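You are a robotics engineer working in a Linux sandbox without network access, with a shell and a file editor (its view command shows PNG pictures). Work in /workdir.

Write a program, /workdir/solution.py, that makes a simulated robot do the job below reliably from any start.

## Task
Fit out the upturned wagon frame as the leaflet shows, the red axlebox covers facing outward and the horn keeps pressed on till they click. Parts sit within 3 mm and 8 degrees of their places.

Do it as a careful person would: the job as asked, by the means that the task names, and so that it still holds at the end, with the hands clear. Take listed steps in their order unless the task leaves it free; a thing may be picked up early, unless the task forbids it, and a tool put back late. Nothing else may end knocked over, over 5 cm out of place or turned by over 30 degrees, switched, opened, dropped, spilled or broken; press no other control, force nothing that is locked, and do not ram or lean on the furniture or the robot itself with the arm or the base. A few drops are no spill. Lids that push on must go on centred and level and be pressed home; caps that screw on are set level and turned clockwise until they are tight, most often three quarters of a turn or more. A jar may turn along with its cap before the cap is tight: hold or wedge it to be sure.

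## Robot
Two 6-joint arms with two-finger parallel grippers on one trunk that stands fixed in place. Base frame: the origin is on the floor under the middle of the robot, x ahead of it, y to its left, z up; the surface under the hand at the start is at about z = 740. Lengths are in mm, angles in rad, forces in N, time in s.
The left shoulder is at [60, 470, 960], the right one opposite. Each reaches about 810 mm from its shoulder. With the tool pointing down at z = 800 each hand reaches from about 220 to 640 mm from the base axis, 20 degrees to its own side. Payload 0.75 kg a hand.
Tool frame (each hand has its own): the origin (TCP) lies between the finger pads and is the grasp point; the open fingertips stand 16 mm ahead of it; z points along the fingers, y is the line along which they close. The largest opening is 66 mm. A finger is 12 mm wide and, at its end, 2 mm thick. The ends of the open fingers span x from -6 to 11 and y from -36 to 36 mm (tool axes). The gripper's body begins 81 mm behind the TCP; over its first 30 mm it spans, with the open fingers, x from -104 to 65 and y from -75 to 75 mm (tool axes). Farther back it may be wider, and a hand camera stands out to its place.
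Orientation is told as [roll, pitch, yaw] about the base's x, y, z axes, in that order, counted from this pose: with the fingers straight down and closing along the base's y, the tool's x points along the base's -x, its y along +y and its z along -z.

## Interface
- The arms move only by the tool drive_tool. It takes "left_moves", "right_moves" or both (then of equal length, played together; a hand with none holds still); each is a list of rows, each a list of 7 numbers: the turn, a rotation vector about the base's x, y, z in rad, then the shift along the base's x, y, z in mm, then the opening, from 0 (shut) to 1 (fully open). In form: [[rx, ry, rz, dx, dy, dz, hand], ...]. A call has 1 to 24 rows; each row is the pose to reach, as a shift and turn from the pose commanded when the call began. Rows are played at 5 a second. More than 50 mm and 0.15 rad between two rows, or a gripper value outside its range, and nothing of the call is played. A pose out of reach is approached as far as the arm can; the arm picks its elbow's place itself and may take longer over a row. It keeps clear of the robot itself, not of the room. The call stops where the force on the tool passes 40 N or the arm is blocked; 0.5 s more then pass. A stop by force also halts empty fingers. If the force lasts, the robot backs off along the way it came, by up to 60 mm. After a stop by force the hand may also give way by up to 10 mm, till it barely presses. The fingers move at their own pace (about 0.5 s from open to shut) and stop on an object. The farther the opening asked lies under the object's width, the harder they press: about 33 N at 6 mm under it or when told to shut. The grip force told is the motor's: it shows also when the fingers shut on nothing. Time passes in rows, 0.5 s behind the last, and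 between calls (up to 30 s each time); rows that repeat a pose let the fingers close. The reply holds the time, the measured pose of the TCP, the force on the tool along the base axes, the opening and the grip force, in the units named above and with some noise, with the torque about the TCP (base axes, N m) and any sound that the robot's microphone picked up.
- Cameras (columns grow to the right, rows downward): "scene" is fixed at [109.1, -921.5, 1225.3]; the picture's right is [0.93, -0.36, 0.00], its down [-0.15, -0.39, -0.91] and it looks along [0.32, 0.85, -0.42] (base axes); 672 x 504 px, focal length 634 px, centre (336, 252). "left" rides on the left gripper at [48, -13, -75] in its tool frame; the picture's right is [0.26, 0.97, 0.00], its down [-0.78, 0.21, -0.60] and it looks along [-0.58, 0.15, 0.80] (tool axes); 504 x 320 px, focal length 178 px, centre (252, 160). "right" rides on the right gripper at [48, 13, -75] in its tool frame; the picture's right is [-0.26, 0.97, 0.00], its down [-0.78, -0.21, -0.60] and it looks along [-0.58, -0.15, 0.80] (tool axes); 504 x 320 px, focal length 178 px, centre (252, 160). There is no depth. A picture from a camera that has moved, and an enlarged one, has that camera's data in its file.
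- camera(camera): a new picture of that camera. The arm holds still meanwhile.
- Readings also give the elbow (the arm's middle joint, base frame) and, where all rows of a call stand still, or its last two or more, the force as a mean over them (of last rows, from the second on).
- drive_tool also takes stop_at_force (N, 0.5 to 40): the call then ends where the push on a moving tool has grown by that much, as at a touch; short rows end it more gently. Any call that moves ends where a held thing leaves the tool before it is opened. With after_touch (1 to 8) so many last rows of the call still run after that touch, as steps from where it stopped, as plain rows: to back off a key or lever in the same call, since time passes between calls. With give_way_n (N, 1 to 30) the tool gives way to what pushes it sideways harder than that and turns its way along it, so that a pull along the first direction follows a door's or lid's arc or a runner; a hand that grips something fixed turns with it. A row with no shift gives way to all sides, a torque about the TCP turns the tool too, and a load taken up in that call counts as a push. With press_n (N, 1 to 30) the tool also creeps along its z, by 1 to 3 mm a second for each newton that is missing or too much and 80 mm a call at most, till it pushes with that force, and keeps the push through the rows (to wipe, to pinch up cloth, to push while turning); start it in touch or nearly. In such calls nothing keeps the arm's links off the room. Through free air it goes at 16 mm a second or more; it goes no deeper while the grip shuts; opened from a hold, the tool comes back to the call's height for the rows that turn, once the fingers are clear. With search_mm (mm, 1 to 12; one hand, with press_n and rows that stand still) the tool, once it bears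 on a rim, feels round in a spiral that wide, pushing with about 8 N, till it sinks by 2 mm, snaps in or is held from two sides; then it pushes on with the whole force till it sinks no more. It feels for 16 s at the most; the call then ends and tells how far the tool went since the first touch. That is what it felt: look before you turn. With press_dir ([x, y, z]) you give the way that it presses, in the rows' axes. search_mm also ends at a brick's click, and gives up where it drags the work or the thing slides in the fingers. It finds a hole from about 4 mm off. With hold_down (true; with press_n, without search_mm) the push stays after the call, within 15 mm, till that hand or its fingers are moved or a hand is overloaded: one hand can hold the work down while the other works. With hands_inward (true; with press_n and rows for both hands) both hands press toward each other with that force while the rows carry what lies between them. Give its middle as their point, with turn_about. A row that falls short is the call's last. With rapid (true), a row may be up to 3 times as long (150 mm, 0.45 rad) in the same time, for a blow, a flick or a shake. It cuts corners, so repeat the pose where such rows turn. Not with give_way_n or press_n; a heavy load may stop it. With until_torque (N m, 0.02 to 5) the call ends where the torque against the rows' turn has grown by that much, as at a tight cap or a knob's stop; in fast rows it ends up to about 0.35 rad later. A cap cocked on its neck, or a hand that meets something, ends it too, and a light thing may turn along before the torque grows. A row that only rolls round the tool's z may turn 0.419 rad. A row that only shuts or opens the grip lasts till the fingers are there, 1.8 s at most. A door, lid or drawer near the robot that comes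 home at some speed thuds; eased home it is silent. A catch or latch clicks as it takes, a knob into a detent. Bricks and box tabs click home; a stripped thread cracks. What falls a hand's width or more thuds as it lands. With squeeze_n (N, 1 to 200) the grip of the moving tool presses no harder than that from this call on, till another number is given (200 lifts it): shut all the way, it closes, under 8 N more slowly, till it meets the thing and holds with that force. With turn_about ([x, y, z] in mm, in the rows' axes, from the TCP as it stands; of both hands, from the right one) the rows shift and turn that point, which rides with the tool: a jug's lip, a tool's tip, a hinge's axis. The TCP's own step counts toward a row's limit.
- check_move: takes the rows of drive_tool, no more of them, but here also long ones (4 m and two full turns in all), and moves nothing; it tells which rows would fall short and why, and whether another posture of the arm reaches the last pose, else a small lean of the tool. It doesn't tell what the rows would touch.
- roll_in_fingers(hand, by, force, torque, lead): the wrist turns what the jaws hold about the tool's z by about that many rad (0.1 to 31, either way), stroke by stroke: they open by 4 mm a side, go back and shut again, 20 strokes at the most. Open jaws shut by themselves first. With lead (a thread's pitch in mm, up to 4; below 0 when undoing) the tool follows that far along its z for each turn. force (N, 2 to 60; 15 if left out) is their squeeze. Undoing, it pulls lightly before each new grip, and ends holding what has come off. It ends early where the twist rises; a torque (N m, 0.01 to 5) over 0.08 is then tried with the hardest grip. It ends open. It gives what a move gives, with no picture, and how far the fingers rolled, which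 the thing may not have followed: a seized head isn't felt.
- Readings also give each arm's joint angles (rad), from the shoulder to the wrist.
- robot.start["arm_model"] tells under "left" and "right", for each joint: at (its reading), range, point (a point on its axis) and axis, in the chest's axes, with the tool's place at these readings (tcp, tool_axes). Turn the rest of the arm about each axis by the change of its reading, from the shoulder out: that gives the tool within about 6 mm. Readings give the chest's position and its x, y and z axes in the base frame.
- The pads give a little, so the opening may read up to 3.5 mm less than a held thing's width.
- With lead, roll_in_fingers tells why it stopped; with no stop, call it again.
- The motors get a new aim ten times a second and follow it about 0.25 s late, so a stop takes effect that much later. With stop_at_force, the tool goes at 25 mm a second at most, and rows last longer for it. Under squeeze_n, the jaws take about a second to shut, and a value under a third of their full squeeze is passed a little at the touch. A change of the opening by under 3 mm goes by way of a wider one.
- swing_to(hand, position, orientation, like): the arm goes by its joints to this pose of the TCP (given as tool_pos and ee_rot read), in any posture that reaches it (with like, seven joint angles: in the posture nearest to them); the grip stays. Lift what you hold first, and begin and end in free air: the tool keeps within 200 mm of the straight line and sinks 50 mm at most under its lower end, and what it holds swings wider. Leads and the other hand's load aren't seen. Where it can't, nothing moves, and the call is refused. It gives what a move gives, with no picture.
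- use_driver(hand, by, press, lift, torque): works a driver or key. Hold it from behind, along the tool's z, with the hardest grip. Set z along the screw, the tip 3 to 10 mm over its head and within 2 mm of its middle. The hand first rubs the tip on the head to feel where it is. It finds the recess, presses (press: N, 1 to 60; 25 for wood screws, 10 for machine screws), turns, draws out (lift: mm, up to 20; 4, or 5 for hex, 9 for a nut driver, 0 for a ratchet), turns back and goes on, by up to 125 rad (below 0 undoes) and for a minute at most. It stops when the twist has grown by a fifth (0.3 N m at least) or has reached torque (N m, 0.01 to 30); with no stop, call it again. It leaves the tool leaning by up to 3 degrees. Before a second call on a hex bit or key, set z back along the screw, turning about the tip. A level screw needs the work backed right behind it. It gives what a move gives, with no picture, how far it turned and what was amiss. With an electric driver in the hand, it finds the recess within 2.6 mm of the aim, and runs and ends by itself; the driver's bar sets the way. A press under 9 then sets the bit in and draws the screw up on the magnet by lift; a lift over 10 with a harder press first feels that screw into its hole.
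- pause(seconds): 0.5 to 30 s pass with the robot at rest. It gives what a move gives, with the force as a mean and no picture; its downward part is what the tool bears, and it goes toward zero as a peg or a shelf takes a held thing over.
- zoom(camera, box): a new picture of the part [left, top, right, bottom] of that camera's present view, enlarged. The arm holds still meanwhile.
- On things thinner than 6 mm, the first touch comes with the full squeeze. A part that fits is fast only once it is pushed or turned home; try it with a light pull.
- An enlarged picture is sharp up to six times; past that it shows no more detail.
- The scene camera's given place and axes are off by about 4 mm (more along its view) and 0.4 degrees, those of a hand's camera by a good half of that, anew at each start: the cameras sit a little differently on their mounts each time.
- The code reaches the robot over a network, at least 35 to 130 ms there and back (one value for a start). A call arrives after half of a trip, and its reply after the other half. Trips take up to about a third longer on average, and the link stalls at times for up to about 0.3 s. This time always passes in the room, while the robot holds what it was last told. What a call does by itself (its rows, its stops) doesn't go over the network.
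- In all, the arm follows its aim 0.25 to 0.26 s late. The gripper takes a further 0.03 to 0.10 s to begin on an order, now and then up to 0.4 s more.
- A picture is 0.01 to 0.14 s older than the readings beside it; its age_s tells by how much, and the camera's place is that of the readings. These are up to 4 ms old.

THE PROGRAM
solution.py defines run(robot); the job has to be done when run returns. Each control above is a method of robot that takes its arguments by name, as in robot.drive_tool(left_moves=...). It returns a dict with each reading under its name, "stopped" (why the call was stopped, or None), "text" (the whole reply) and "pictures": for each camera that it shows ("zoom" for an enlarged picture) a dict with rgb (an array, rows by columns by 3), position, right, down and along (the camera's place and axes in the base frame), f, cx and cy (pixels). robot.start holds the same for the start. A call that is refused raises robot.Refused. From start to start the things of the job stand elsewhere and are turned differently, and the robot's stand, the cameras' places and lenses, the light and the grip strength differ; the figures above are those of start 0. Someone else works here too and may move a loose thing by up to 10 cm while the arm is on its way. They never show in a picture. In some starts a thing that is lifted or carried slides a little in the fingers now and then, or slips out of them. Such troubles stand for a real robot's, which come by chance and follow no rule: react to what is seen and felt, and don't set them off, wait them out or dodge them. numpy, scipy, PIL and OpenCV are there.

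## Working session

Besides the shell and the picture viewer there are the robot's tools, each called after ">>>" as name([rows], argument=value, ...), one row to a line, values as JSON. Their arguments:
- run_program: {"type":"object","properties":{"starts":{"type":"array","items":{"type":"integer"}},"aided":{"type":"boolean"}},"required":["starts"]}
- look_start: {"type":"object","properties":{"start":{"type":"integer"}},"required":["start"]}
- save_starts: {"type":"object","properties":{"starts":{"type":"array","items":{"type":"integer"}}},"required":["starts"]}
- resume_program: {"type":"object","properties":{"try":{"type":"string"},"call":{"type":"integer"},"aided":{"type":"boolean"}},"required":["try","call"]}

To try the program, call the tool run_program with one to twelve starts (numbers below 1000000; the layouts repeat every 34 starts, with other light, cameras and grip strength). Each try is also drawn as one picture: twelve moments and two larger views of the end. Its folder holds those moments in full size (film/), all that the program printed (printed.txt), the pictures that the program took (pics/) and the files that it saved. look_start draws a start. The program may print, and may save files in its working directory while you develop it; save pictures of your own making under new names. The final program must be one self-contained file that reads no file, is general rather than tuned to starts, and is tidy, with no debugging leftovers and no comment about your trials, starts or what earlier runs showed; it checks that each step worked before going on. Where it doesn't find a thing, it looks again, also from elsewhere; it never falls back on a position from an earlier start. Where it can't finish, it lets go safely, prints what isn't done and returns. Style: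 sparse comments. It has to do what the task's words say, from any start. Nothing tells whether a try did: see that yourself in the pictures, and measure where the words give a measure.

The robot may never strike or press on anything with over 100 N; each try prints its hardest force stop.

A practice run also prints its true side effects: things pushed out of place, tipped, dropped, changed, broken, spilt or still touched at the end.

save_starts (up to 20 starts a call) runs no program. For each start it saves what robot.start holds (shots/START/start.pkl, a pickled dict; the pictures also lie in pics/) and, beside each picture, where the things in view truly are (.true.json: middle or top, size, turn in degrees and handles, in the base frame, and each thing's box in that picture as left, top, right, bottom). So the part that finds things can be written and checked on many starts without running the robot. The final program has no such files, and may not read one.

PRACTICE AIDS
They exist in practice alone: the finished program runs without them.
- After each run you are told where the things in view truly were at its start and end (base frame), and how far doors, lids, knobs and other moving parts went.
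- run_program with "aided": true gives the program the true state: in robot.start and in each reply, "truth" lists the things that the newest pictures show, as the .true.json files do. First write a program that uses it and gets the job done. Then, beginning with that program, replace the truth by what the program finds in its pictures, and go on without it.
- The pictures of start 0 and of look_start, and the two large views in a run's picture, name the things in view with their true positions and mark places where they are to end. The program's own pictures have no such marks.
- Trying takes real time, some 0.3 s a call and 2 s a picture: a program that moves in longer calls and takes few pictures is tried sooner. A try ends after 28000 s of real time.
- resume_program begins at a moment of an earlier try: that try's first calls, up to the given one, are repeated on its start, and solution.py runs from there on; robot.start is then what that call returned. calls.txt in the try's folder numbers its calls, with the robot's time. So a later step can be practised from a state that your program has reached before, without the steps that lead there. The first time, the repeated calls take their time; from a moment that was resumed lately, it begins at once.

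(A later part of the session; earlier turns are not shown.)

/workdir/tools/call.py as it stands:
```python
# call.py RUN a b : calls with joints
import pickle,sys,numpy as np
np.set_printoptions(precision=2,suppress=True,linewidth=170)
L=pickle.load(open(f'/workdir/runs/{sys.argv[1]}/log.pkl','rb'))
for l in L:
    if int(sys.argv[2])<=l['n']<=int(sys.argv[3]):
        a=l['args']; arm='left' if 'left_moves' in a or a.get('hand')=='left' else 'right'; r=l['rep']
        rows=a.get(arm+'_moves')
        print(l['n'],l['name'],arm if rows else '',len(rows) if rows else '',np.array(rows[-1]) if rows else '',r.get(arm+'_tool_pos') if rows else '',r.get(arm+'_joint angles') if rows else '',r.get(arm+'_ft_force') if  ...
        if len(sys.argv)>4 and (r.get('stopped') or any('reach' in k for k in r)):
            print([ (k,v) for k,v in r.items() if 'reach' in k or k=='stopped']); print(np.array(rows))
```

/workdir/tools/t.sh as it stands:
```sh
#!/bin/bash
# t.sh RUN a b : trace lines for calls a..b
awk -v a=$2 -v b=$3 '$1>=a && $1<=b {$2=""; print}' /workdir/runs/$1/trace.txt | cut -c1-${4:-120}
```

>>> run_program(starts=[34,35,37,38,43,44,45,53,57])

```text
start 34: the program ran to its end; ended at 1972 s after 1642 calls; force stops 1, the hardest at 40 N; side effects: none; picture: runs/046_start34/film.png
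truly, at the start (base frame, mm): wagon frame middle [494.0, 9.0, 774.0], turned -84.0 degrees; axle spring middle [599.0, -257.0, 746.0], turned -92.0 degrees; axlebox middle [296.0, -80.0, 750.0], turned -4.0 degrees; buffer middle [304.0, 349.0, 762.0], turned 3.0 degrees; axle spring middle [377.0, -80.0, 749.0], turned 61.0 degrees; axlebox middle [355.0, -281.0, 760.0], turned 38.0 degrees; buffer middle [309.0, 254.0, 762.0], turned 3.0 degrees; axlebox middle [460.0, -325.0, 760.0], turned -105.0 degrees; buffer middle [361.0, 367.0, 762.0], turned -177.0 degrees; axle spring middle [540.0, -432.0, 759.0], turned -112.0 degrees; axlebox middle [307.0, -153.0, 750.0], turned 61.0 degrees; buffer middle [366.0, 272.0, 762.0], turned -177.0 degrees; wheelset middle [487.0, 367.0, 781.0], turned -87.0 degrees; wheelset middle [493.0, 267.0, 781.0], turned -87.0 degrees; brake cylinder middle [460.0, -221.0, 771.0], turned 65.0 degrees; horn keep middle [262.0, -356.0, 746.0], turned 87.0 degrees
truly, at the end (base frame, mm): wagon frame middle [359.0, -37.0, 774.0], turned 100.0 degrees; axlebox middle [281.0, 15.0, 790.0], turned -80.0 degrees; buffer middle [378.0, 104.0, 759.0], turned 170.0 degrees; axlebox middle [304.0, -114.0, 790.0], turned -80.0 degrees; buffer middle [427.0, -162.0, 759.0], turned -149.0 degrees; axle spring middle [436.0, -88.0, 771.0], turned 138.0 degrees; axlebox middle [437.0, -89.0, 790.0], turned 101.0 degrees; buffer middle [340.0, -178.0, 759.0], turned -176.0 degrees; axle spring middle [412.0, 39.0, 771.0], turned 77.0 degrees; axlebox middle [413.0, 39.0, 790.0], turned 100.0 degrees; buffer middle [291.0, 88.0, 759.0], turned -149.0 degrees; wheelset middle [370.0, -102.0, 792.0], turned 100.0 degrees; wheelset middle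 [346.0, 26.0, 792.0], turned -80.0 degrees; brake cylinder middle [359.0, -37.0, 767.0], turned -15.0 degrees; horn keep middle [306.0, -113.0, 807.0], turned 101.0 degrees; horn keep middle [436.0, -89.0, 807.0], turned -79.0 degrees
All parts are fitted, and all keeps have clicked.
1425 1724s right arm: stopped in row 1 (right hand): the force on the 
cpu 138 rss 277

start 35: the program ran to its end; ended at 1568 s after 1153 calls; force stops 0; side effects: none; picture: runs/046_start35/film.png
truly, at the start (base frame, mm): wagon frame middle [535.0, 6.0, 774.0], turned -82.0 degrees; axlebox middle [588.0, -226.0, 760.0], turned 131.0 degrees; buffer middle [348.0, 339.0, 762.0], turned 3.0 degrees; axle spring middle [332.0, -100.0, 749.0], turned -84.0 degrees; axlebox middle [298.0, -181.0, 750.0], turned 177.0 degrees; buffer middle [353.0, 244.0, 762.0], turned 3.0 degrees; axle spring middle [383.0, -292.0, 759.0], turned -175.0 degrees; axlebox middle [672.0, -350.0, 750.0], turned -105.0 degrees; buffer middle [405.0, 356.0, 762.0], turned -177.0 degrees; axle spring middle [352.0, -31.0, 749.0], turned -13.0 degrees; axlebox middle [401.0, -66.0, 750.0], turned -62.0 degrees; buffer middle [410.0, 261.0, 762.0], turned -177.0 degrees; wheelset middle [532.0, 356.0, 781.0], turned -87.0 degrees; wheelset middle [537.0, 256.0, 781.0], turned -87.0 degrees; brake cylinder middle [565.0, -335.0, 771.0], turned -112.0 degrees; horn keep middle [323.0, -291.0, 746.0], turned -90.0 degrees
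truly, at the end (base frame, mm): wagon frame middle [421.0, 7.0, 774.0], turned -106.0 degrees; axlebox middle [588.0, -226.0, 760.0], turned 131.0 degrees; buffer middle [342.0, -112.0, 759.0], turned -174.0 degrees; axle spring middle [502.0, 51.0, 771.0], turned -171.0 degrees; axlebox middle [377.0, -597.0, 750.0], turned 120.0 degrees; buffer middle [500.0, 125.0, 759.0], turned 144.0 degrees; axle spring middle [466.0, -73.0, 771.0], turned -7.0 degrees; axlebox middle [672.0, -350.0, 750.0], turned -105.0 degrees; buffer middle [415.0, 149.0, 759.0], turned -22.0 degrees; axle spring middle [376.0, 87.0, 771.0], turned 110.0 degrees; axlebox middle [536.0, -479.0, 750.0], turned -60.0 degrees; buffer middle [427.0, -136.0, 759.0], turned -9.0 degrees; wheelset middle [532.0, 356.0, 781.0], turned -87.0 degrees; wheelset middle [537.0, 256.0, 781.0], turned -87.0 degrees; brake cylinder middle [421.0, 7.0, 767.0], turned -21.0 degrees; horn keep middle [323.0, -291.0, 746.0], turned -90.0 degrees
Not done: 1 x spring, 4 x axlebox, 2 x wheelset, 4 x keep (no way to bring a spring to its place).
477 592s the buffer has slipped; 904 1138s no way to bring a spring to its place; 909 1153s no way to bring a spring to its place; 937 1204s no way to bring a spring to its place; 965 1259s no way to bring a spring to its place; 969 1269s no way to bring a spring to its place; 996 1312s no way to bring a spring to its place; 1000 1323s no way to bring a spring to its place; 1055 1394s no way to bring a spring to its place; 1060 1409s no way to bring a spring to its place; 1090 1452s no way to bring a spring to its place; 1094 1463s no way to bring a spring to its place; 1122 1510s no way to bring a spring to its place; 1126 1520s no way to bring a spring to its place; 1152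 1556s no way to br
cpu 197 rss 262

start 37: the program ran to its end; ended at 1805 s after 1499 calls; force stops 0; side effects: none; picture: runs/046_start37/film.png
truly, at the start (base frame, mm): wagon frame middle [525.0, 7.0, 774.0], turned -99.0 degrees; axle spring middle [289.0, -28.0, 749.0], turned 119.0 degrees; axlebox middle [397.0, -65.0, 750.0], turned 104.0 degrees; buffer middle [344.0, 390.0, 762.0], turned 6.0 degrees; axle spring middle [676.0, -250.0, 749.0], turned 12.0 degrees; axlebox middle [532.0, -472.0, 750.0], turned 161.0 degrees; buffer middle [353.0, 296.0, 762.0], turned 6.0 degrees; axle spring middle [389.0, 34.0, 749.0], turned -26.0 degrees; axlebox middle [313.0, -278.0, 750.0], turned -102.0 degrees; buffer middle [400.0, 410.0, 762.0], turned -174.0 degrees; axle spring middle [637.0, -376.0, 749.0], turned -39.0 degrees; axlebox middle [314.0, -413.0, 754.0], turned 6.0 degrees; buffer middle [410.0, 316.0, 762.0], turned -174.0 degrees; wheelset middle [526.0, 417.0, 781.0], turned -84.0 degrees; wheelset middle [537.0, 317.0, 781.0], turned -84.0 degrees; brake cylinder middle [594.0, -224.0, 771.0], turned -69.0 degrees
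truly, at the end (base frame, mm): wagon frame middle [385.0, -50.0, 774.0], turned -89.0 degrees; axlebox middle [452.0, 16.0, 790.0], turned 91.0 degrees; buffer middle [339.0, 85.0, 759.0], turned 160.0 degrees; axlebox middle [317.0, 15.0, 790.0], turned -89.0 degrees; buffer middle [427.0, 87.0, 759.0], turned 174.0 degrees; axlebox middle [453.0, -114.0, 790.0], turned 91.0 degrees; buffer middle [430.0, -184.0, 759.0], turned 7.0 degrees; axlebox middle [318.0, -115.0, 790.0], turned -89.0 degrees; buffer middle [342.0, -185.0, 759.0], turned 21.0 degrees; wheelset middle [385.0, 15.0, 792.0], turned 91.0 degrees; wheelset middle [384.0, -114.0, 792.0], turned -89.0 degrees; brake cylinder middle [384.0, -50.0, 767.0], turned -13.0 degrees; horn keep middle [452.0, -114.0, 807.0], turned -89.0 degrees; horn keep middle [318.0, 15.0, 807.0], turned 91.0 degrees; horn keep middle [450.0, 16.0, 807.0], turned 91.0 degrees; horn keep middle [320.0, -115.0, 807.0], turned 91.0 degrees
All parts are fitted, and all keeps have clicked.
1260 1552s the keep has been moved
cpu 117 rss 286

start 38: the program ran to its end; ended at 1535 s after 1189 calls; force stops 0; side effects: none; picture: runs/046_start38/film.png
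truly, at the start (base frame, mm): wagon frame middle [512.0, -19.0, 774.0], turned -91.0 degrees; axle spring middle [642.0, -250.0, 749.0], turned 167.0 degrees; axlebox middle [372.0, -391.0, 760.0], turned 46.0 degrees; buffer middle [341.0, 331.0, 762.0], turned 11.0 degrees; axle spring middle [567.0, -381.0, 759.0], turned 120.0 degrees; axlebox middle [470.0, -371.0, 760.0], turned -13.0 degrees; buffer middle [358.0, 237.0, 762.0], turned 11.0 degrees; axle spring middle [404.0, -138.0, 749.0], turned -161.0 degrees; axlebox middle [507.0, -203.0, 756.0], turned 62.0 degrees; buffer middle [395.0, 355.0, 762.0], turned -169.0 degrees; axle spring middle [319.0, -389.0, 746.0], turned -88.0 degrees; axlebox middle [331.0, -286.0, 760.0], turned -80.0 degrees; buffer middle [413.0, 262.0, 762.0], turned -169.0 degrees; wheelset middle [520.0, 373.0, 781.0], turned -79.0 degrees; wheelset middle [539.0, 274.0, 781.0], turned -79.0 degrees; brake cylinder middle [360.0, -197.0, 765.0], turned -108.0 degrees
truly, at the end (base frame, mm): wagon frame middle [399.0, -41.0, 774.0], turned -99.0 degrees; axle spring middle [455.0, -115.0, 771.0], turned -111.0 degrees; axlebox middle [342.0, 33.0, 790.0], turned -98.0 degrees; buffer middle [375.0, 99.0, 759.0], turned 151.0 degrees; axle spring middle [343.0, 32.0, 771.0], turned -137.0 degrees; axlebox middle [456.0, -115.0, 790.0], turned 82.0 degrees; buffer middle [462.0, 86.0, 759.0], turned 151.0 degrees; axle spring middle [474.0, 13.0, 771.0], turned -126.0 degrees; axlebox middle [521.0, -359.0, 760.0], turned -34.0 degrees; buffer middle [335.0, -168.0, 759.0], turned 12.0 degrees; axle spring middle [324.0, -96.0, 771.0], turned -62.0 degrees; axlebox middle [475.0, 13.0, 790.0], turned 82.0 degrees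; buffer middle [422.0, -181.0, 759.0], turned -2.0 degrees; wheelset middle [520.0, 373.0, 781.0], turned -79.0 degrees; wheelset middle [539.0, 274.0, 781.0], turned -79.0 degrees; brake cylinder middle [399.0, -42.0, 767.0], turned -94.0 degrees
Not done: 1 x axlebox, 2 x wheelset, 4 x keep, the last check of the parts (right arm: out of reach).
777 989s no way to bring a spring to its place; 782 1005s no way to bring a spring to its place; 789 1027s the axlebox has been moved; 1134 1478s right arm: out of reach; 1139 1486s right arm: out of reach; 1143 1490s right arm: out of reach; 1147 1494s right arm: out of reach; 1151 1498s right arm: out of reach; 1155 1501s right arm: out of reach; 1159 1505s right arm: out of reach; 1163 1508s right arm: out of reach; 1167 1512s right arm: out of reach; 1171 1516s right arm: out of reach; 1175 1520s right arm: out of reach; 1179 1524s right arm: out of reach; 1183 1527s right arm: out of reach; 1187 1531s right arm: out of reach
cpu 140 rss 277

start 43: the program ran to its end; ended at 2093 s after 1748 calls; force stops 9, the hardest at 40 N; side effects: none; picture: runs/046_start43/film.png
truly, at the start (base frame, mm): wagon frame middle [454.0, -66.0, 774.0], turned -85.0 degrees; axle spring middle [523.0, -253.0, 749.0], turned -1.0 degrees; axlebox middle [370.0, -495.0, 750.0], turned 1.0 degrees; buffer middle [404.0, 329.0, 762.0], turned 0.0 degrees; axle spring middle [572.0, -371.0, 759.0], turned 169.0 degrees; axlebox middle [613.0, -238.0, 750.0], turned -114.0 degrees; buffer middle [404.0, 234.0, 762.0], turned 0.0 degrees; axle spring middle [459.0, -334.0, 759.0], turned 148.0 degrees; axlebox middle [743.0, -314.0, 750.0], turned 136.0 degrees; buffer middle [462.0, 344.0, 762.0], turned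 -180.0 degrees; axle spring middle [385.0, -359.0, 759.0], turned -126.0 degrees; axlebox middle [674.0, -227.0, 750.0], turned 74.0 degrees; buffer middle [462.0, 249.0, 762.0], turned -180.0 degrees; wheelset middle [588.0, 338.0, 781.0], turned -90.0 degrees; wheelset middle [588.0, 238.0, 781.0], turned -90.0 degrees; brake cylinder middle [624.0, -453.0, 771.0], turned 103.0 degrees
truly, at the end (base frame, mm): wagon frame middle [410.0, -43.0, 774.0], turned -85.0 degrees; axle spring middle [481.0, -102.0, 771.0], turned 5.0 degrees; axlebox middle [471.0, 27.0, 790.0], turned 95.0 degrees; buffer middle [354.0, 88.0, 759.0], turned 25.0 degrees; axlebox middle [337.0, 16.0, 790.0], turned -85.0 degrees; buffer middle [377.0, -181.0, 759.0], turned -155.0 degrees; axle spring middle [470.0, 28.0, 771.0], turned 26.0 degrees; axlebox middle [348.0, -113.0, 790.0], turned -85.0 degrees; buffer middle [465.0, -173.0, 759.0], turned 24.0 degrees; axlebox middle [482.0, -102.0, 790.0], turned 95.0 degrees; buffer middle [442.0, 95.0, 759.0], turned -16.0 degrees; wheelset middle [414.0, -108.0, 792.0], turned -85.0 degrees; wheelset middle [403.0, 22.0, 792.0], turned -85.0 degrees; brake cylinder middle [410.0, -43.0, 767.0], turned -180.0 degrees; horn keep middle [481.0, -102.0, 807.0], turned 94.0 degrees; horn keep middle [349.0, -113.0, 807.0], turned -86.0 degrees
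All parts are fitted, and all keeps have clicked.
298 351s right arm: stopped in row 1 (right hand): the force on the to; 1087 1299s the axlebox has been moved; 1285 1536s something holds the left hand back; 1287 1539s left arm: stopped in row 6 (left hand): the force on the to; 1290 1542s left arm: stopped in row 6 (left hand): the force on the to; 1293 1546s left arm: stopped in row 5 (left hand): the force on the to; 1296 1549s left arm: stopped in row 5 (left hand): the force on the to; 1299 1553s left arm: stopped in row 5 (left hand): the force on the to; 1302 1556s left arm: stopped in row 3 (left hand): the force on the to; 1305 1560s left arm: stopped in row 5 (left hand): the force on the to; 1308 1563s left arm: stopped in row 3 
cpu 139 rss 258

start 44: the program ran to its end; ended at 1921 s after 1604 calls; force stops 0; side effects: none; picture: runs/046_start44/film.png
truly, at the start (base frame, mm): wagon frame middle [539.0, 16.0, 774.0], turned -92.0 degrees; axle spring middle [310.0, -128.0, 749.0], turned 45.0 degrees; axlebox middle [531.0, -194.0, 753.0], turned -150.0 degrees; buffer middle [362.0, 404.0, 762.0], turned -5.0 degrees; axle spring middle [554.0, -309.0, 759.0], turned 102.0 degrees; axlebox middle [341.0, -56.0, 750.0], turned 166.0 degrees; buffer middle [354.0, 310.0, 762.0], turned -5.0 degrees; axle spring middle [452.0, -398.0, 759.0], turned -1.0 degrees; axlebox middle [433.0, -189.0, 750.0], turned 119.0 degrees; buffer middle [421.0, 414.0, 762.0], turned 175.0 degrees; axle spring middle [350.0, -236.0, 759.0], turned 66.0 degrees; axlebox middle [298.0, -292.0, 750.0], turned -9.0 degrees; buffer middle [413.0, 319.0, 762.0], turned 175.0 degrees; wheelset middle [547.0, 397.0, 781.0], turned -95.0 degrees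; wheelset middle [538.0, 297.0, 781.0], turned -95.0 degrees; brake cylinder middle [617.0, -173.0, 761.0], turned 93.0 degrees
truly, at the end (base frame, mm): wagon frame middle [390.0, -46.0, 774.0], turned -88.0 degrees; axlebox middle [325.0, -113.0, 790.0], turned -88.0 degrees; buffer middle [430.0, 90.0, 759.0], turned 162.0 degrees; axle spring middle [323.0, 17.0, 771.0], turned -159.0 degrees; axlebox middle [455.0, 21.0, 790.0], turned 92.0 degrees; buffer middle [439.0, -179.0, 759.0], turned -171.0 degrees; axlebox middle [321.0, 16.0, 790.0], turned -88.0 degrees; buffer middle [351.0, -182.0, 759.0], turned 23.0 degrees; axle spring middle [327.0, -113.0, 771.0], turned 24.0 degrees; axlebox middle [460.0, -108.0, 790.0], turned 92.0 degrees; buffer middle [342.0, 88.0, 759.0], turned 3.0 degrees; wheelset middle [391.0, -111.0, 792.0], turned 92.0 degrees; wheelset middle [388.0, 19.0, 792.0], turned 92.0 degrees; brake cylinder middle [390.0, -46.0, 767.0], turned 169.0 degrees; horn keep middle [322.0, 17.0, 807.0], turned 92.0 degrees; horn keep middle [454.0, 21.0, 807.0], turned -88.0 degrees
All parts are fitted, and all keeps have clicked.
313 398s left arm: stopped in row 7 (left hand): the held thing left t; 1387 1700s right arm: stopped in row 8 (right hand): the held thing le
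cpu 119 rss 278

start 45: the program ran to its end; ended at 1693 s after 1480 calls; force stops 0; side effects: none; picture: runs/046_start45/film.png
truly, at the start (base frame, mm): wagon frame middle [513.0, 38.0, 774.0], turned 88.0 degrees; axle spring middle [571.0, -469.0, 749.0], turned 161.0 degrees; axlebox middle [297.0, -438.0, 750.0], turned 84.0 degrees; buffer middle [347.0, 375.0, 762.0], turned 2.0 degrees; axle spring middle [367.0, -159.0, 749.0], turned -168.0 degrees; axlebox middle [612.0, -163.0, 750.0], turned 172.0 degrees; buffer middle [350.0, 280.0, 762.0], turned 2.0 degrees; axle spring middle [396.0, -426.0, 759.0], turned -102.0 degrees; axlebox middle [343.0, -347.0, 760.0], turned 129.0 degrees; buffer middle [404.0, 392.0, 762.0], turned -178.0 degrees; axle spring middle [292.0, -361.0, 749.0], turned -38.0 degrees; axlebox middle [311.0, -190.0, 750.0], turned 120.0 degrees; buffer middle [407.0, 297.0, 762.0], turned -178.0 degrees; wheelset middle [531.0, 389.0, 781.0], turned -88.0 degrees; wheelset middle [534.0, 289.0, 781.0], turned -88.0 degrees; brake cylinder middle [560.0, -307.0, 771.0], turned 47.0 degrees
truly, at the end (base frame, mm): wagon frame middle [375.0, -37.0, 774.0], turned 90.0 degrees; axlebox middle [309.0, 28.0, 790.0], turned -90.0 degrees; buffer middle [332.0, 98.0, 759.0], turned 159.0 degrees; axlebox middle [307.0, -102.0, 790.0], turned -90.0 degrees; buffer middle [420.0, 97.0, 759.0], turned 173.0 degrees; axlebox middle [442.0, -103.0, 790.0], turned 90.0 degrees; buffer middle [418.0, -173.0, 759.0], turned 20.0 degrees; axlebox middle [443.0, 27.0, 790.0], turned 90.0 degrees; buffer middle [330.0, -172.0, 759.0], turned 20.0 degrees; wheelset middle [375.0, -103.0, 792.0], turned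 90.0 degrees; wheelset middle [376.0, 27.0, 792.0], turned -90.0 degrees; brake cylinder middle [376.0, -38.0, 767.0], turned 79.0 degrees; horn keep middle [442.0, 27.0, 807.0], turned 90.0 degrees; horn keep middle [441.0, -103.0, 807.0], turned 90.0 degrees; horn keep middle [310.0, 28.0, 807.0], turned -90.0 degrees; horn keep middle [309.0, -102.0, 807.0], turned 90.0 degrees
All parts are fitted, and all keeps have clicked.
47 62s the views of the frame don't agree; 1021 1190s the axlebox has been moved
cpu 115 rss 293

start 53: the program ran to its end; ended at 3360 s after 2519 calls; force stops 0; side effects: none; picture: runs/046_start53/film.png
truly, at the start (base frame, mm): wagon frame middle [583.0, 146.0, 774.0], turned -92.0 degrees; axle spring middle [350.0, -169.0, 749.0], turned 162.0 degrees; axlebox middle [733.0, -261.0, 750.0], turned 92.0 degrees; buffer middle [408.0, 519.0, 762.0], turned -7.0 degrees; axle spring middle [368.0, -93.0, 749.0], turned -174.0 degrees; axlebox middle [652.0, -311.0, 760.0], turned -91.0 degrees; buffer middle [397.0, 425.0, 762.0], turned -7.0 degrees; axle spring middle [428.0, 87.0, 749.0], turned -56.0 degrees; axlebox middle [621.0, -378.0, 750.0], turned -179.0 degrees; buffer middle [468.0, 527.0, 762.0], turned 173.0 degrees; axle spring middle [366.0, 6.0, 749.0], turned 157.0 degrees; axlebox middle [499.0, -264.0, 760.0], turned -5.0 degrees; buffer middle [456.0, 432.0, 762.0], turned 173.0 degrees; wheelset middle [592.0, 505.0, 781.0], turned -97.0 degrees; wheelset middle [580.0, 406.0, 781.0], turned -97.0 degrees; brake cylinder middle [613.0, -71.0, 757.0], turned 7.0 degrees
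truly, at the end (base frame, mm): wagon frame middle [467.0, 17.0, 774.0], turned 13.0 degrees; axlebox middle [418.0, -63.0, 790.0], turned 13.0 degrees; buffer middle [609.0, 5.0, 759.0], turned -55.0 degrees; axlebox middle [515.0, 97.0, 790.0], turned -167.0 degrees; buffer middle [325.0, 29.0, 759.0], turned -97.0 degrees; axlebox middle [545.0, -33.0, 790.0], turned 13.0 degrees; buffer middle [344.0, -57.0, 759.0], turned -54.0 degrees; axlebox middle [388.0, 67.0, 790.0], turned -167.0 degrees; buffer middle [588.0, 91.0, 759.0], turned 110.0 degrees; wheelset middle [530.0, 32.0, 792.0], turned 13.0 degrees; wheelset middle [403.0, 2.0, 792.0], turned 14.0 degrees; brake cylinder middle [467.0, 17.0, 767.0], turned 116.0 degrees; horn keep middle [418.0, -62.0, 807.0], turned -167.0 degrees; horn keep middle [545.0, -32.0, 807.0], turned -167.0 degrees; horn keep middle [649.0, -209.0, 754.0], turned -154.0 degrees; horn keep middle [515.0, 96.0, 807.0], turned -167.0 degrees
Not done: 1 x keep (no way to bring a keep to its place).
1827 2353s no way to bring a keep to its place; 1831 2363s no way to bring a keep to its place; 1858 2405s no way to bring a keep to its place; 1878 2436s right arm: stopped in row 3 (right hand): the arm was block; 1991 2586s no way to bring a keep to its place; 2020 2630s no way to bring a keep to its place; 2074 2708s no way to bring a keep to its place; 2134 2788s no way to bring a keep to its place; 2163 2835s no way to bring a keep to its place; 2214 2914s no way to bring a keep to its place; 2380 3150s no way to bring a keep to its place; 2459 3250s no way to bring a keep to its place; 2490 3306s no way to bring a keep to its place; 2518 3352s no way to bring a keep to its place
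cpu 261 rss 270

start 57: the program ran to its end; ended at 2620 s after 2102 calls; force stops 0; side effects: none; picture: runs/046_start57/film.png
truly, at the start (base frame, mm): wagon frame middle [502.0, 102.0, 774.0], turned -89.0 degrees; axle spring middle [519.0, -131.0, 759.0], turned 85.0 degrees; axlebox middle [296.0, -159.0, 750.0], turned -26.0 degrees; buffer middle [342.0, 466.0, 762.0], turned 7.0 degrees; axle spring middle [435.0, -89.0, 749.0], turned 51.0 degrees; axlebox middle [393.0, -317.0, 760.0], turned -116.0 degrees; buffer middle [353.0, 371.0, 762.0], turned 7.0 degrees; axle spring middle [364.0, 60.0, 749.0], turned -58.0 degrees; axlebox middle [565.0, -85.0, 750.0], turned 160.0 degrees; buffer middle [397.0, 487.0, 762.0], turned -173.0 degrees; axle spring middle [433.0, -300.0, 759.0], turned 148.0 degrees; axlebox middle [367.0, 15.0, 750.0], turned 43.0 degrees; buffer middle [409.0, 393.0, 762.0], turned -173.0 degrees; wheelset middle [524.0, 496.0, 781.0], turned -83.0 degrees; wheelset middle [536.0, 397.0, 781.0], turned -83.0 degrees; brake cylinder middle [390.0, -71.0, 757.0], turned 154.0 degrees
truly, at the end (base frame, mm): wagon frame middle [423.0, 25.0, 774.0], turned -25.0 degrees; axle spring middle [336.0, -7.0, 771.0], turned -123.0 degrees; axlebox middle [454.0, -63.0, 790.0], turned -25.0 degrees; buffer middle [281.0, 41.0, 759.0], turned -132.0 degrees; axle spring middle [455.0, -62.0, 771.0], turned 158.0 degrees; axlebox middle [510.0, 59.0, 790.0], turned 155.0 degrees; buffer middle [564.0, 9.0, 759.0], turned -108.0 degrees; axle spring middle [391.0, 112.0, 771.0], turned -132.0 degrees; axlebox middle [336.0, -8.0, 790.0], turned -25.0 degrees; buffer middle [319.0, 121.0, 759.0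], turned 45.0 degrees; axle spring middle [509.0, 58.0, 771.0], turned -146.0 degrees; axlebox middle [391.0, 113.0, 790.0], turned 155.0 degrees; buffer middle [527.0, -71.0, 759.0], turned 86.0 degrees; wheelset middle [363.0, 52.0, 792.0], turned -25.0 degrees; wheelset middle [482.0, -3.0, 792.0], turned -25.0 degrees; brake cylinder middle [423.0, 25.0, 767.0], turned 148.0 degrees
All parts are fitted, and all keeps have clicked.

cpu 149 rss 269
```

```bash
cd /workdir; tools/t.sh 046_start35 895 970 | grep -v "glided\|saved\|haul" | cut -c1-150 | head -30; grep inspect runs/046_start35/trace.txt | grep spring | cut -c1-120; echo; tools/t.sh 046_start38 770 800 | grep -v "glided\|saved\|haul" | cut -c1-150;  tools/t.sh 046_start38 1105 1147 | grep -v "glided\|saved" | cut -c1-150
```

```text
895  press [1.0 -0.2 -1.0] 2.32 6.10
896  press [0.7 0.0 -1.1] 5.48 7.70
899  frame 0.82 [0.1 0.0 -0.4] [0.2 -0.2 0.0]
899  in hand 0.73 [-0.1 0.0 0.0] [0.1 0.1 0.0]
899  seated [-0.3 0.1 1.0]
904  frame 0.85 [-0.0 0.1 -0.2] [0.1 -0.2 -0.0]
904  verify spring 0 0.94 [0.1 -0.1 0.1] [-1.3 0.2 -0.0]
904  plan spring 1 inf None None None
904  regrasp inf None None
904  TROUBLE no way to bring a spring to its place
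909  find frame 0.84 809 [0.5 -0.4 0.1] [-0.0 -0.1 -0.1]
909  plan spring 1 inf None None None
909  regrasp inf None None
909  TROUBLE no way to bring a spring to its place
913  find frame 0.85 812 [0.2 0.0 -0.1] [-0.0 -0.1 0.0]
913  tow 1 -1 [396.1 -39.5 740.0] -94.61
918  frame 0.78 [-0.4 0.4 0.0] [-0.0 0.0 -0.1]
937  find frame 0.84 802 [-2.3 -2.2 0.3] [0.0 0.0 -0.1]
937  plan spring 1 inf None None None
937  regrasp inf None None
937  TROUBLE no way to bring a spring to its place
941  find frame 0.83 805 [-0.2 0.4 0.3] [-0.0 -0.0 0.0]
941  tow 1 1 [424.6 -39.8 740.0] -83.00
946  frame 0.83 [0.9 -0.4 0.2] [0.1 -0.1 0.1]
965  find frame 0.83 822 [-0.1 -0.1 0.3] [0.0 -0.1 0.6]
965  plan spring 1 inf None None None
965  regrasp inf None None
965  TROUBLE no way to bring a spring to its place
969  find frame 0.83 843 [0.1 -0.3 0.0] [-0.0 -0.1 0.1]
969  plan spring 1 inf None None None
141 145s inspect spring 0.82 [354.9 -33.1 749.3] 1.28
149 154s inspect spring 0.82 [335.1 -102.0 749.2] 0.91
165 177s inspect spring 0.89 [386.4 -293.4 759.2] 0.74
187 214s inspect spring 0.77 [640.1 -375.0 749.8] 1.54
293 318s inspect spring 0.92 [379.3 -379.6 760.0] 0.80
364 426s inspect spring 0.85 [439.4 -320.2 759.7] 0.90

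770  press [0.6 0.2 -0.3] 4.24 13.10
777  inspect spring 0.74 [399.9 -320.8 756.9] 90.98
777  plan spring 1 inf None None None
777  regrasp 14.13 [399.9 -320.8 755.5] [403.4 -320.0 770.2]
777  TROUBLE no way to bring a spring to its place
782  find frame 0.82 796 [1.2 -0.2 0.6] [0.0 0.0 -0.3]
782  plan spring 1 inf None None None
782  regrasp 14.13 [399.9 -320.8 755.5] [403.4 -320.0 770.2]
782  TROUBLE no way to bring a spring to its place
786  find frame 0.83 797 [-0.1 0.1 0.5] [0.0 0.0 -0.0]
786  aside axlebox [495.8 -205.9 755.5] 2.13
789  before pick axlebox 0.09 [0.6 0.6 0.9] 0.73
789  TROUBLE the axlebox has been moved
795  find frame 0.83 795 [0.3 -0.1 0.6] [0.0 0.0 0.0]
799  inspect axlebox 0.77 [514.7 -180.3 748.7] 89.87
799  tow 1 -1 [392.3 -40.2 740.0] -98.84
1105  before pick axlebox 0.69 [2.4 0.5 0.5] 0.71
1113  at pick [0.9 -0.7 -0.1] [-0.0 0.0 0.1]
1114  width 26.50 27 21.50
1116  in hand 0.69 [-0.3 -0.1 0.4] [-0.7 -1.1 -0.0]
1120  in hand 0.68 [-0.1 0.0 -0.1] [0.3 1.1 0.2]
1127  press [-1.9 3.1 10.1] 5.22 23.40
1134  TROUBLE right arm: out of reach
1139  TROUBLE right arm: out of reach
1143  TROUBLE right arm: out of reach
1147  TROUBLE right arm: out of reach
```

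```bash
cd /workdir && export OMP_NUM_THREADS=1; tools/t.sh 046_start38 1085 1134 | grep -v "saved" | cut -c1-150; python tools/call.py 046_start38 1126 1139 v | cut -c1-220 | grep -v '^ \[\|^\[\['; tools/t.sh 046_start38 640 770 | grep  "plan\|regrasp\|inspect\|TROU" | cut -c1-150; sed -n 75,178p src/i_room.py
```

```text
1090  glided [0.5 0.3 0.2] [0.9 -0.2 2.3] 480.60
1091  press [-0.2 0.3 3.7] 0.87 3.90
1092  press [-0.1 -0.2 0.6] 0.66 3.40
1093  press [-0.1 -0.1 -0.2] 4.30 8.40
1100  inspect axlebox 0.54 [500.5 -341.2 758.8] 88.76
1102  inspect axlebox 0.68 [499.2 -340.2 758.9] 89.81
1102  plan axlebox 1 inf None None None
1102  regrasp 3.35 [499.2 -340.2 758.2] [496.0 -347.0 771.6]
1105  before pick axlebox 0.69 [2.4 0.5 0.5] 0.71
1110  glided [-0.7 0.2 -0.8] [-1.2 -0.2 0.9] 372.16
1113  at pick [0.9 -0.7 -0.1] [-0.0 0.0 0.1]
1114  width 26.50 27 21.50
1116  in hand 0.69 [-0.3 -0.1 0.4] [-0.7 -1.1 -0.0]
1120  in hand 0.68 [-0.1 0.0 -0.1] [0.3 1.1 0.2]
1126  glided [2.4 1.5 4.0] [0.7 -0.1 1.4] 366.31
1127  press [-1.9 3.1 10.1] 5.22 23.40
1134  TROUBLE right arm: out of reach
1126 drive_tool right 2 [ 0.   -0.    0.   -0.48 -1.16 -6.68  0.  ] [504.9, -359.5, 777.0] [-0.005, 0.572, 0.0, 2.049, -1.56, -0.6, 0.782] [-12.7, -1.9, 20.4] 26.5 
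1127 drive_tool right 1 [-0.   -0.   -0.   -0.44 -0.73 -3.11  0.  ] [505.7, -359.6, 776.9] [-0.007, 0.576, 0.0, 2.049, -1.548, -0.604, 0.771] [-15.1, -2.6, 23.4] 26.5 
1128 drive_tool right 2 [ 0.    0.   -0.    0.    0.    2.13  0.  ] [506.1, -359.6, 777.0] [-0.007, 0.576, 0.0, 2.047, -1.548, -0.604, 0.771] [-14.1, -1.2, 21.5] 26.5 
1129 drive_tool right 2 [0.   0.   0.   0.   0.   0.   0.62] [510.3, -362.8, 777.7] [-0.012, 0.579, 0.0, 2.037, -1.553, -0.602, 0.78] [-5.4, -0.5, 13.4] 41.3 
1130 drive_tool right 5 [ 0.03 -0.04 -0.01  9.65  1.35 67.11  0.62] [511.5, -361.9, 822.3] [-0.01, 0.454, 0.0, 2.044, -1.716, -0.607, 0.981] [2.2, 1.4, -6.8] 41.3 
1131 drive_tool right 2 [0. 0. 0. 0. 0. 0. 1.] [512.8, -361.3, 824.1] [-0.01, 0.454, 0.0, 2.044, -1.7, -0.611, 0.969] [6.5, 0.0, -7.5] 65.9 
1132 drive_tool right 12 [-0.82  0.05  0.94 -0.97 35.82 36.61  1.  ] [511.9, -327.2, 867.7] [0.274, 0.475, 0.0, 1.555, -3.054, -1.04, 1.396] [-11.8, -3.6, -0.5] 65.9 
1133 zoom        
1134 drive_tool right 11 [ -0.55  -0.16  -0.85   0.25  60.47 -30.56   1.  ] [511.8, -327.2, 867.8] [0.274, 0.476, 0.0, 1.552, -3.054, -1.045, 1.398] [-11.2, -3.1, -0.4] 65.9 
[('stopped', None), ('right hand out of reach, approached as far as the arm can', 'row 1 (row 1: joint 4 at its end (1 is at the shoulder); short by 9.0 mm and 0.087 rad)')]
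1135 pause        
1136 swing_to        
1137 drive_tool right 2 [0. 0. 0. 0. 0. 0. 1.] [511.4, -327.1, 868.2] [0.274, 0.476, 0.0, 1.55, -3.054, -1.049, 1.398] [-1.0, 0.5, -1.5] 65.9 
1138 drive_tool right 2 [ 0.01 -0.02 -0.    2.05  0.74 23.6   1.  ] [510.6, -327.1, 882.1] [0.274, 0.456, 0.0, 1.534, -3.054, -1.087, 1.401] [0.6, 0.2, -6.7] 65.9 
1139 drive_tool right 20 [   0.35    0.13   -1.09 -165.26  248.53   47.2     1.  ] [362.1, -100.3, 936.8] [0.859, 0.258, 0.0, 1.684, -3.058, -0.878, 3.021] [-7.4, -8.2, -0.2] 65.9 
[('stopped', None), ('right hand out of reach, approached as far as the arm can', 'row 19 (row 19: joint 4, 6 at its end (1 is at the shoulder); short by 9.0 mm and 0.035 rad)')]
643  plan spring 3 0.48 right [555.7 -385.0 759.0] [7.2 9.0]
682  plan spring 0 1.89 right [631.0 -254.2 748.9] [17.0 18.0]
745  plan spring 1 inf None None None
745  regrasp 14.52 [308.8 -391.4 745.6] [403.4 -320.0 768.7]
    costs = np.array([effort(frames, arm, kind, index) + (0 if arm is giver else min(remoteness(arm, middles).max(), relay))
                      for arm in arms])
    if kind == "buffer":
        room = bench.room(spread(frames, at(PLACES[kind][index], BUFFER_ROOM))).min(1)
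        costs += (np.maximum(10 - room, 0) / 3) ** 2
    return costs


def room_on_table(bench):
    """A function that tells for many poses of the frame how much room some points on it have."""
    cells = np.stack(np.meshgrid(np.arange(100, 900, 4.0), np.arange(-600, 600, 4.0), [TABLE]), -1)[:, :, 0]
    rooms = [bench.room(cells), bench.inside(cells) + 45, cells[..., 0] - TRUNK + 30]
    rooms += [norm((cells - part.middle)[..., :2], axis=2) - 30 for part in bench.parts if part.stays]
    room = np.float32(np.min(rooms, 0))
    return lambda frames, points: sample(room, (spread(frames, points) - cells[0, 0])[..., :2] / 4).min(1)


def tow_tree(bench, arms, passable, count=9000, depth=9):
    """Poses that a few tows can bring the frame to, what each costs, and its tows as rows of end and shift."""
    grips = {end: [grip for grip in TOW_GRIPS[end][::2] if snugness(bench.frame @ grip, 20, bench.wagon())[0] < 6]
             for end in (1, -1)}
    middles = np.array([part.middle for part in bench.parts])
    frames, costs, cleared, legs = bench.frame[None], np.zeros(1), np.zeros((1, len(middles)), bool), np.zeros((1, depth, 4))
    for _ in range(depth):
        sectors = (heading(frames[:, :2, 0].T) / 0.25 + 13).astype(int)
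        rarity = 1 / np.bincount(sectors)[sectors]
        origins, ends = RANDOM.choice(len(frames), count, p=rarity / rarity.sum()), RANDOM.choice((1, -1), count)
        shifts = RANDOM.choice(circle(1, 0, 360), count) * RANDOM.triangular(20, 50, 250, (count, 1))
        stops = np.array([towed(frames[origins], ends, share * shifts) for share in np.linspace(0, 1, 6)])
        sound = np.all([passable(stop) for stop in stops[1:]], 0)
        origins, ends, shifts, stops = origins[sound], ends[sound], shifts[sound], stops[:, sound]
        strain = np.full(len(ends), np.inf)
        for arm, (end, own) in itertools.product(arms, ((1, ends > 0), (-1, ends < 0))):
            for grip in grips[end]:
                strain[own] = np.minimum(strain[own], np.maximum(*(arm.strain(stop @ grip) for stop in stops[::5, own])))
        met = cleared[origins] | np.any([beside(stop, middles) < 40 for stop in stops[1::2]], 0)
        toll = 1.2 + 0.12 * len(bench.fitted) + norm(shifts, axis=1) / 200 + 0.4 * strain + 0.7 * (met ^ cleared[origins]).sum(1)
        route = np.concatenate([legs[origins, 1:], np.c_[ends, shifts][:, None]], 1)
        frames, costs, cleared, legs = (np.concatenate(pair) for pair in
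                                        ((frames, stops[-1]), (costs, costs[origins] + toll), (cleared, met), (legs, route)))
        order = np.argsort(costs)[:np.isfinite(costs).sum()]
        cells = np.c_[frames[order, :2, 3] / 16, heading(frames[order, :2, 0].T) / (7 * DEG)].round()
        best = order[np.unique(cells, axis=0, return_index=True)[1]]
        frames, costs, cleared, legs = frames[best], costs[best], cleared[best], legs[best]
    return frames, costs, legs


def tow_plans(bench, arms, burden):
    """Series of tows that lessen the burden of the frame's pose, the best first: for each tow the end and the path."""
    def cost(poses):
        W = spread(poses, body)
        return (burden(poses) + (np.maximum(85 + at(inv(bench.leaflet), W)[..., 0].max(1), 0) / 30) ** 2
                + 3 * ((np.maximum(60 - bench.inside(W), 0) / 30) ** 2).mean(1))

    room, buffer = room_on_table(bench), BUFFER_ROOM[BUFFER_ROOM[:, 2] < 30]
    body = np.vstack([FOOTPRINT] + [at(PLACES[kind][i], buffer) for kind, i in bench.fitted if kind == "buffer"])
    margin = min(room(bench.frame[None], body)[0] - 1, 8)
    frames, tolls, legs = tow_tree(bench, arms, lambda poses: room(poses, body) > margin)
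    tolls = np.where(tolls > 0, tolls + 1 + (np.maximum(16 - room(frames, body), 0) / 6) ** 2, np.inf)
    best = np.argsort(tolls + cost(frames))[:80]
    errors = scatter(np.array([np.eye(4)] * 5), (4, 4, 0), (0, 0, 2.5))
    outcomes = frames[best, None] @ np.concatenate([errors, np.linalg.inv(errors)])
    gains = cost(bench.frame[None]) - tolls[best] - cost(outcomes.reshape(-1, 4, 4)).reshape(len(best), -1).mean(1)
    for i in best[np.argsort(-gains)[:(gains > 0).sum()]]:
        tows = []
        for end, *shift in legs[i][legs[i, :, 0] != 0]:
            tows.append((int(end), tow_path(tows[-1][1][-1] if tows else bench.frame, end, np.array(shift))))
        yield tows


def remoteness(arm, points):
    """How awkward it is for an arm to grip something at each of the points."""
    across = np.cross(unit((points - arm.shoulder) * [1, 1, 0]), Z)
    tools = np.array([turns(across * lean * DEG) @ pose(R=DOWN) for lean in (0, 15, 30, 45)])
    tools[..., :3, 3] = points + 20 * Z
    return np.min([arm.strain(leaning) for leaning in tools], 0)


def set_down_poses(bench, part, giver, arm, index, frames):
    """Poses on the table, clear of these poses of the frame, and how awkward it would be for the arm to go on from each."""
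    kind, cells = part.kind, table_grid(bench.height, 0, 20).reshape(-1, 3)
    if kind == "wheelset":
        poses = [T @ spin for T in bench.stalls if clearance(at(T, SKINS[kind]), bench.loose(part)) > 8 for spin in spins(24, (0, 180))]
        return np.reshape(poses, (-1, 4, 4)), np.full(len(poses), 10.0)
    room = np.min([shape.distance(at(inv(T), cells + 14 * Z), 200) for shape, T in bench.fixtures()[2:] + bench.loose(part)]
                  + [beside(frames, cells).min(0) - 15, bench.inside(cells) - 25, abs(bench.off_boards(cells)) + 32], 0)
    room -= norm(part.shape.hull, axis=1).max()
    costs = 1.5 * remoteness(arm, cells) + 0.3 * remoteness(giver, cells)
    costs += norm(cells - part.middle, axis=1) / 300 + (np.maximum(60 - room, 0) / 25) ** 2
    costs[(room < 36) | (cells[:, 0] < TRUNK + 70)] = np.inf
    stances = np.array([pose(-(part.shape.hull @ R[2]).min() * Z, about_z(a * DEG) @ R) for R in CUBE for a in range(0, 90, 15)])
    stances = stances[stances[:, 2, 3] < max(18, stances[:, 2, 3].min() + 1)]
    last = min(leans(kind, index), key=lambda lean: min(lean[0] + arm.strain(frames[-1:] @ lean[1])[0], 20) + lean[1][2, 2])[1]
    grips = SYMMETRIES[kind] @ inv(PLACES[kind][index]) @ last
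    poses, penalties = [], []
    while len(poses) < 12 and np.isfinite(costs.min()):
        spot = cells[costs.argmin()]
        poses.append(pose(spot) @ stances)
        direct = arm.strain((poses[-1][:, None] @ grips).reshape(-1, 4, 4)).reshape(len(stances), -1).min(1)
        halfway = poses[-1].copy()
        halfway[:, :3, 2] = -unit(1.01 * Z + stances[:, :3, 2])
        penalties.append(costs.min() + np.minimum(1.5 * direct, 11 + np.minimum(arm.strain(halfway), 5) + 9 * (stances[:, 2, 2] < -0.5)))
        costs[norm(cells - spot, axis=1) < 70] = np.inf
    return np.reshape(poses, (-1, 4, 4)), np.ravel(penalties)
```

```bash
cd /workdir && export OMP_NUM_THREADS=1; tools/t.sh 046_start53 1800 2030 | grep  "plan\|regrasp\|inspect\|TROU\|fetch\|tow " | cut -c1-150 | head -30; grep "inspect keep" runs/046_start53/trace.txt | head; tools/t.sh 046_start43 1262 1330 | grep -v saved | cut -c1-170; python tools/call.py 046_start43 1282 1291 | cut -c1-200
```

```text
1801  tow 1 -1 [483.4 -22.5 740.0] 3.67
1827  plan keep 2 inf None None None
1827  regrasp inf None None
1827  TROUBLE no way to bring a keep to its place
1831  plan keep 2 inf None None None
1831  regrasp inf None None
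1831  TROUBLE no way to bring a keep to its place
1835  tow 1 -1 [480.4 8.3 740.0] -6.06
1858  plan keep 2 inf None None None
1858  regrasp inf None None
1858  TROUBLE no way to bring a keep to its place
1862  tow 1 -1 [520.7 -20.5 740.0] 3.61
1878  TROUBLE right arm: stopped in row 3 (right hand): the arm was blocked; the commanded pose is now the measured one
1937  tow 1 -1 [520.6 -20.9 740.0] 5.27
1991  plan keep 2 inf None None None
1991  regrasp inf None None
1991  TROUBLE no way to bring a keep to its place
1996  tow 1 -1 [470.7 24.7 740.0] -10.40
2020  plan keep 2 inf None None None
2020  regrasp inf None None
2020  TROUBLE no way to bring a keep to its place
2024  tow 2 -1 [527.8 64.9 740.0] -32.19
161 175s inspect keep 0.82 [403.7 -173.0 756.6] 0.40
165 181s inspect keep 0.80 [699.4 -199.0 751.5] 14.51
169 186s inspect keep 0.85 [510.7 -228.5 756.1] 0.49
173 192s inspect keep 0.83 [628.1 -252.9 756.0] 0.09
1534 1962s inspect keep 0.82 [439.1 -240.1 756.1] 0.67
1665 2123s inspect keep 0.84 [648.9 -218.2 753.7] 22.32
1263  frame 0.81 [-0.1 0.4 -0.4] [-0.1 0.0 -0.2]
1263  in hand 0.81 [-0.0 0.0 0.1] [-0.1 -1.3 -0.2]
1263  lined up [-0.5 -0.2 -19.8] [-0.7 -0.0 -1.1]
1264  press [1.3 -0.0 21.3] 7.32 2.20
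1266  press [0.0 0.0 19.2] 6.95 0.00
1268  press [0.0 0.0 19.0] 9.50 1.70
1270  press [0.0 0.0 12.2] 1.17 2.90
1271  press [0.2 -0.2 12.2] 6.18 3.80
1273  press [0.0 0.0 12.2] 9.23 1.10
1275  press [0.0 0.0 13.5] 14.33 3.00
1278  frame 0.78 [-0.0 -0.0 -0.4] [-0.2 -0.1 0.1]
1278  in hand 0.82 [0.5 -0.1 0.4] [-0.2 1.3 -0.5]
1278  seated [-3.8 -0.8 -9.7]
1281  frame 0.78 [-0.1 0.2 -0.2] [0.2 -0.0 -0.1]
1281  in hand 0.82 [0.0 0.1 -0.2] [0.0 0.1 0.2]
1285  TROUBLE something holds the left hand back
1287  TROUBLE left arm: stopped in row 6 (left hand): the force on the tool passed its limit at 40 N (the readings are f
1290  TROUBLE left arm: stopped in row 6 (left hand): the force on the tool passed its limit at 40 N (the readings are f
1293  TROUBLE left arm: stopped in row 5 (left hand): the force on the tool passed its limit at 40 N (the readings are f
1296  TROUBLE left arm: stopped in row 5 (left hand): the force on the tool passed its limit at 40 N (the readings are f
1299  TROUBLE left arm: stopped in row 5 (left hand): the force on the tool passed its limit at 40 N (the readings are f
1302  TROUBLE left arm: stopped in row 3 (left hand): the force on the tool passed its limit at 40 N (the readings are f
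1305  TROUBLE left arm: stopped in row 5 (left hand): the force on the tool passed its limit at 40 N (the readings are f
1308  TROUBLE left arm: stopped in row 3 (left hand): the force on the tool passed its limit at 40 N (the readings are f
1313  in hand 0.75 [0.3 0.1 0.9] [0.0 1.2 0.6]
1319  glided [0.1 0.6 -0.3] [0.6 -0.5 5.2] 508.36
1320  press [-0.5 0.1 2.7] 0.00 1.20
1321  press [-0.4 0.3 0.6] 1.49 3.90
1322  press [0.5 0.3 -0.1] 5.44 8.00
1327  find frame 0.82 815 [1.4 0.7 -0.4] [0.1 -0.1 0.2]
1282 drive_tool left 5 [  0.03  -0.01  -0.01   0.42   5.21 -15.09   0.  ] [429.8, -146.2, 822.9] [0.925, 1.075, 0.0, 0.874, 0.944, 0.485, 0.215] [-6.8, 8.7, 0.8] 11.2 
1283 drive_tool left 1 [ 0.    0.   -0.   -0.48 -0.36 -0.    0.  ] [430.3, -147.5, 824.8] [0.925, 1.075, 0.0, 0.871, 0.948, 0.485, 0.211] [-8.3, 10.5, 0.7] 11.2 
1284 drive_tool left 1 [ 0.   -0.   -0.   -0.77 -0.43 -3.2   0.  ] [430.9, -147.7, 825.7] [0.925, 1.075, 0.0, 0.869, 0.953, 0.482, 0.206] [-6.0, 8.0, 2.4] 11.2 
1285 drive_tool left 2 [ 0.   -0.   -0.   -1.42 -0.69 -7.11  0.  ] [430.7, -150.1, 825.5] [0.929, 1.08, 0.0, 0.867, 0.977, 0.469, 0.178] [0.4, 0.5, 1.3] 11.2 
1286 pause        
1287 drive_tool left 6 [-0.05 -0.03 -0.01  3.99 -3.77 94.17  0.  ] [425.9, -148.5, 829.4] [0.929, 1.075, 0.0, 0.84, 0.874, 0.536, 0.297] [-0.9, 0.7, -1.6] 11.2 
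1288 pause        
1289 swing_to        
1290 drive_tool left 6 [-0.03 -0.02 -0.   -0.13 -1.31 75.22  0.  ] [422.9, -145.1, 828.4] [0.929, 1.072, 0.0, 0.827, 0.799, 0.578, 0.379] [2.2, -1.3, -0.9] 11.2 
1291 pause        
```

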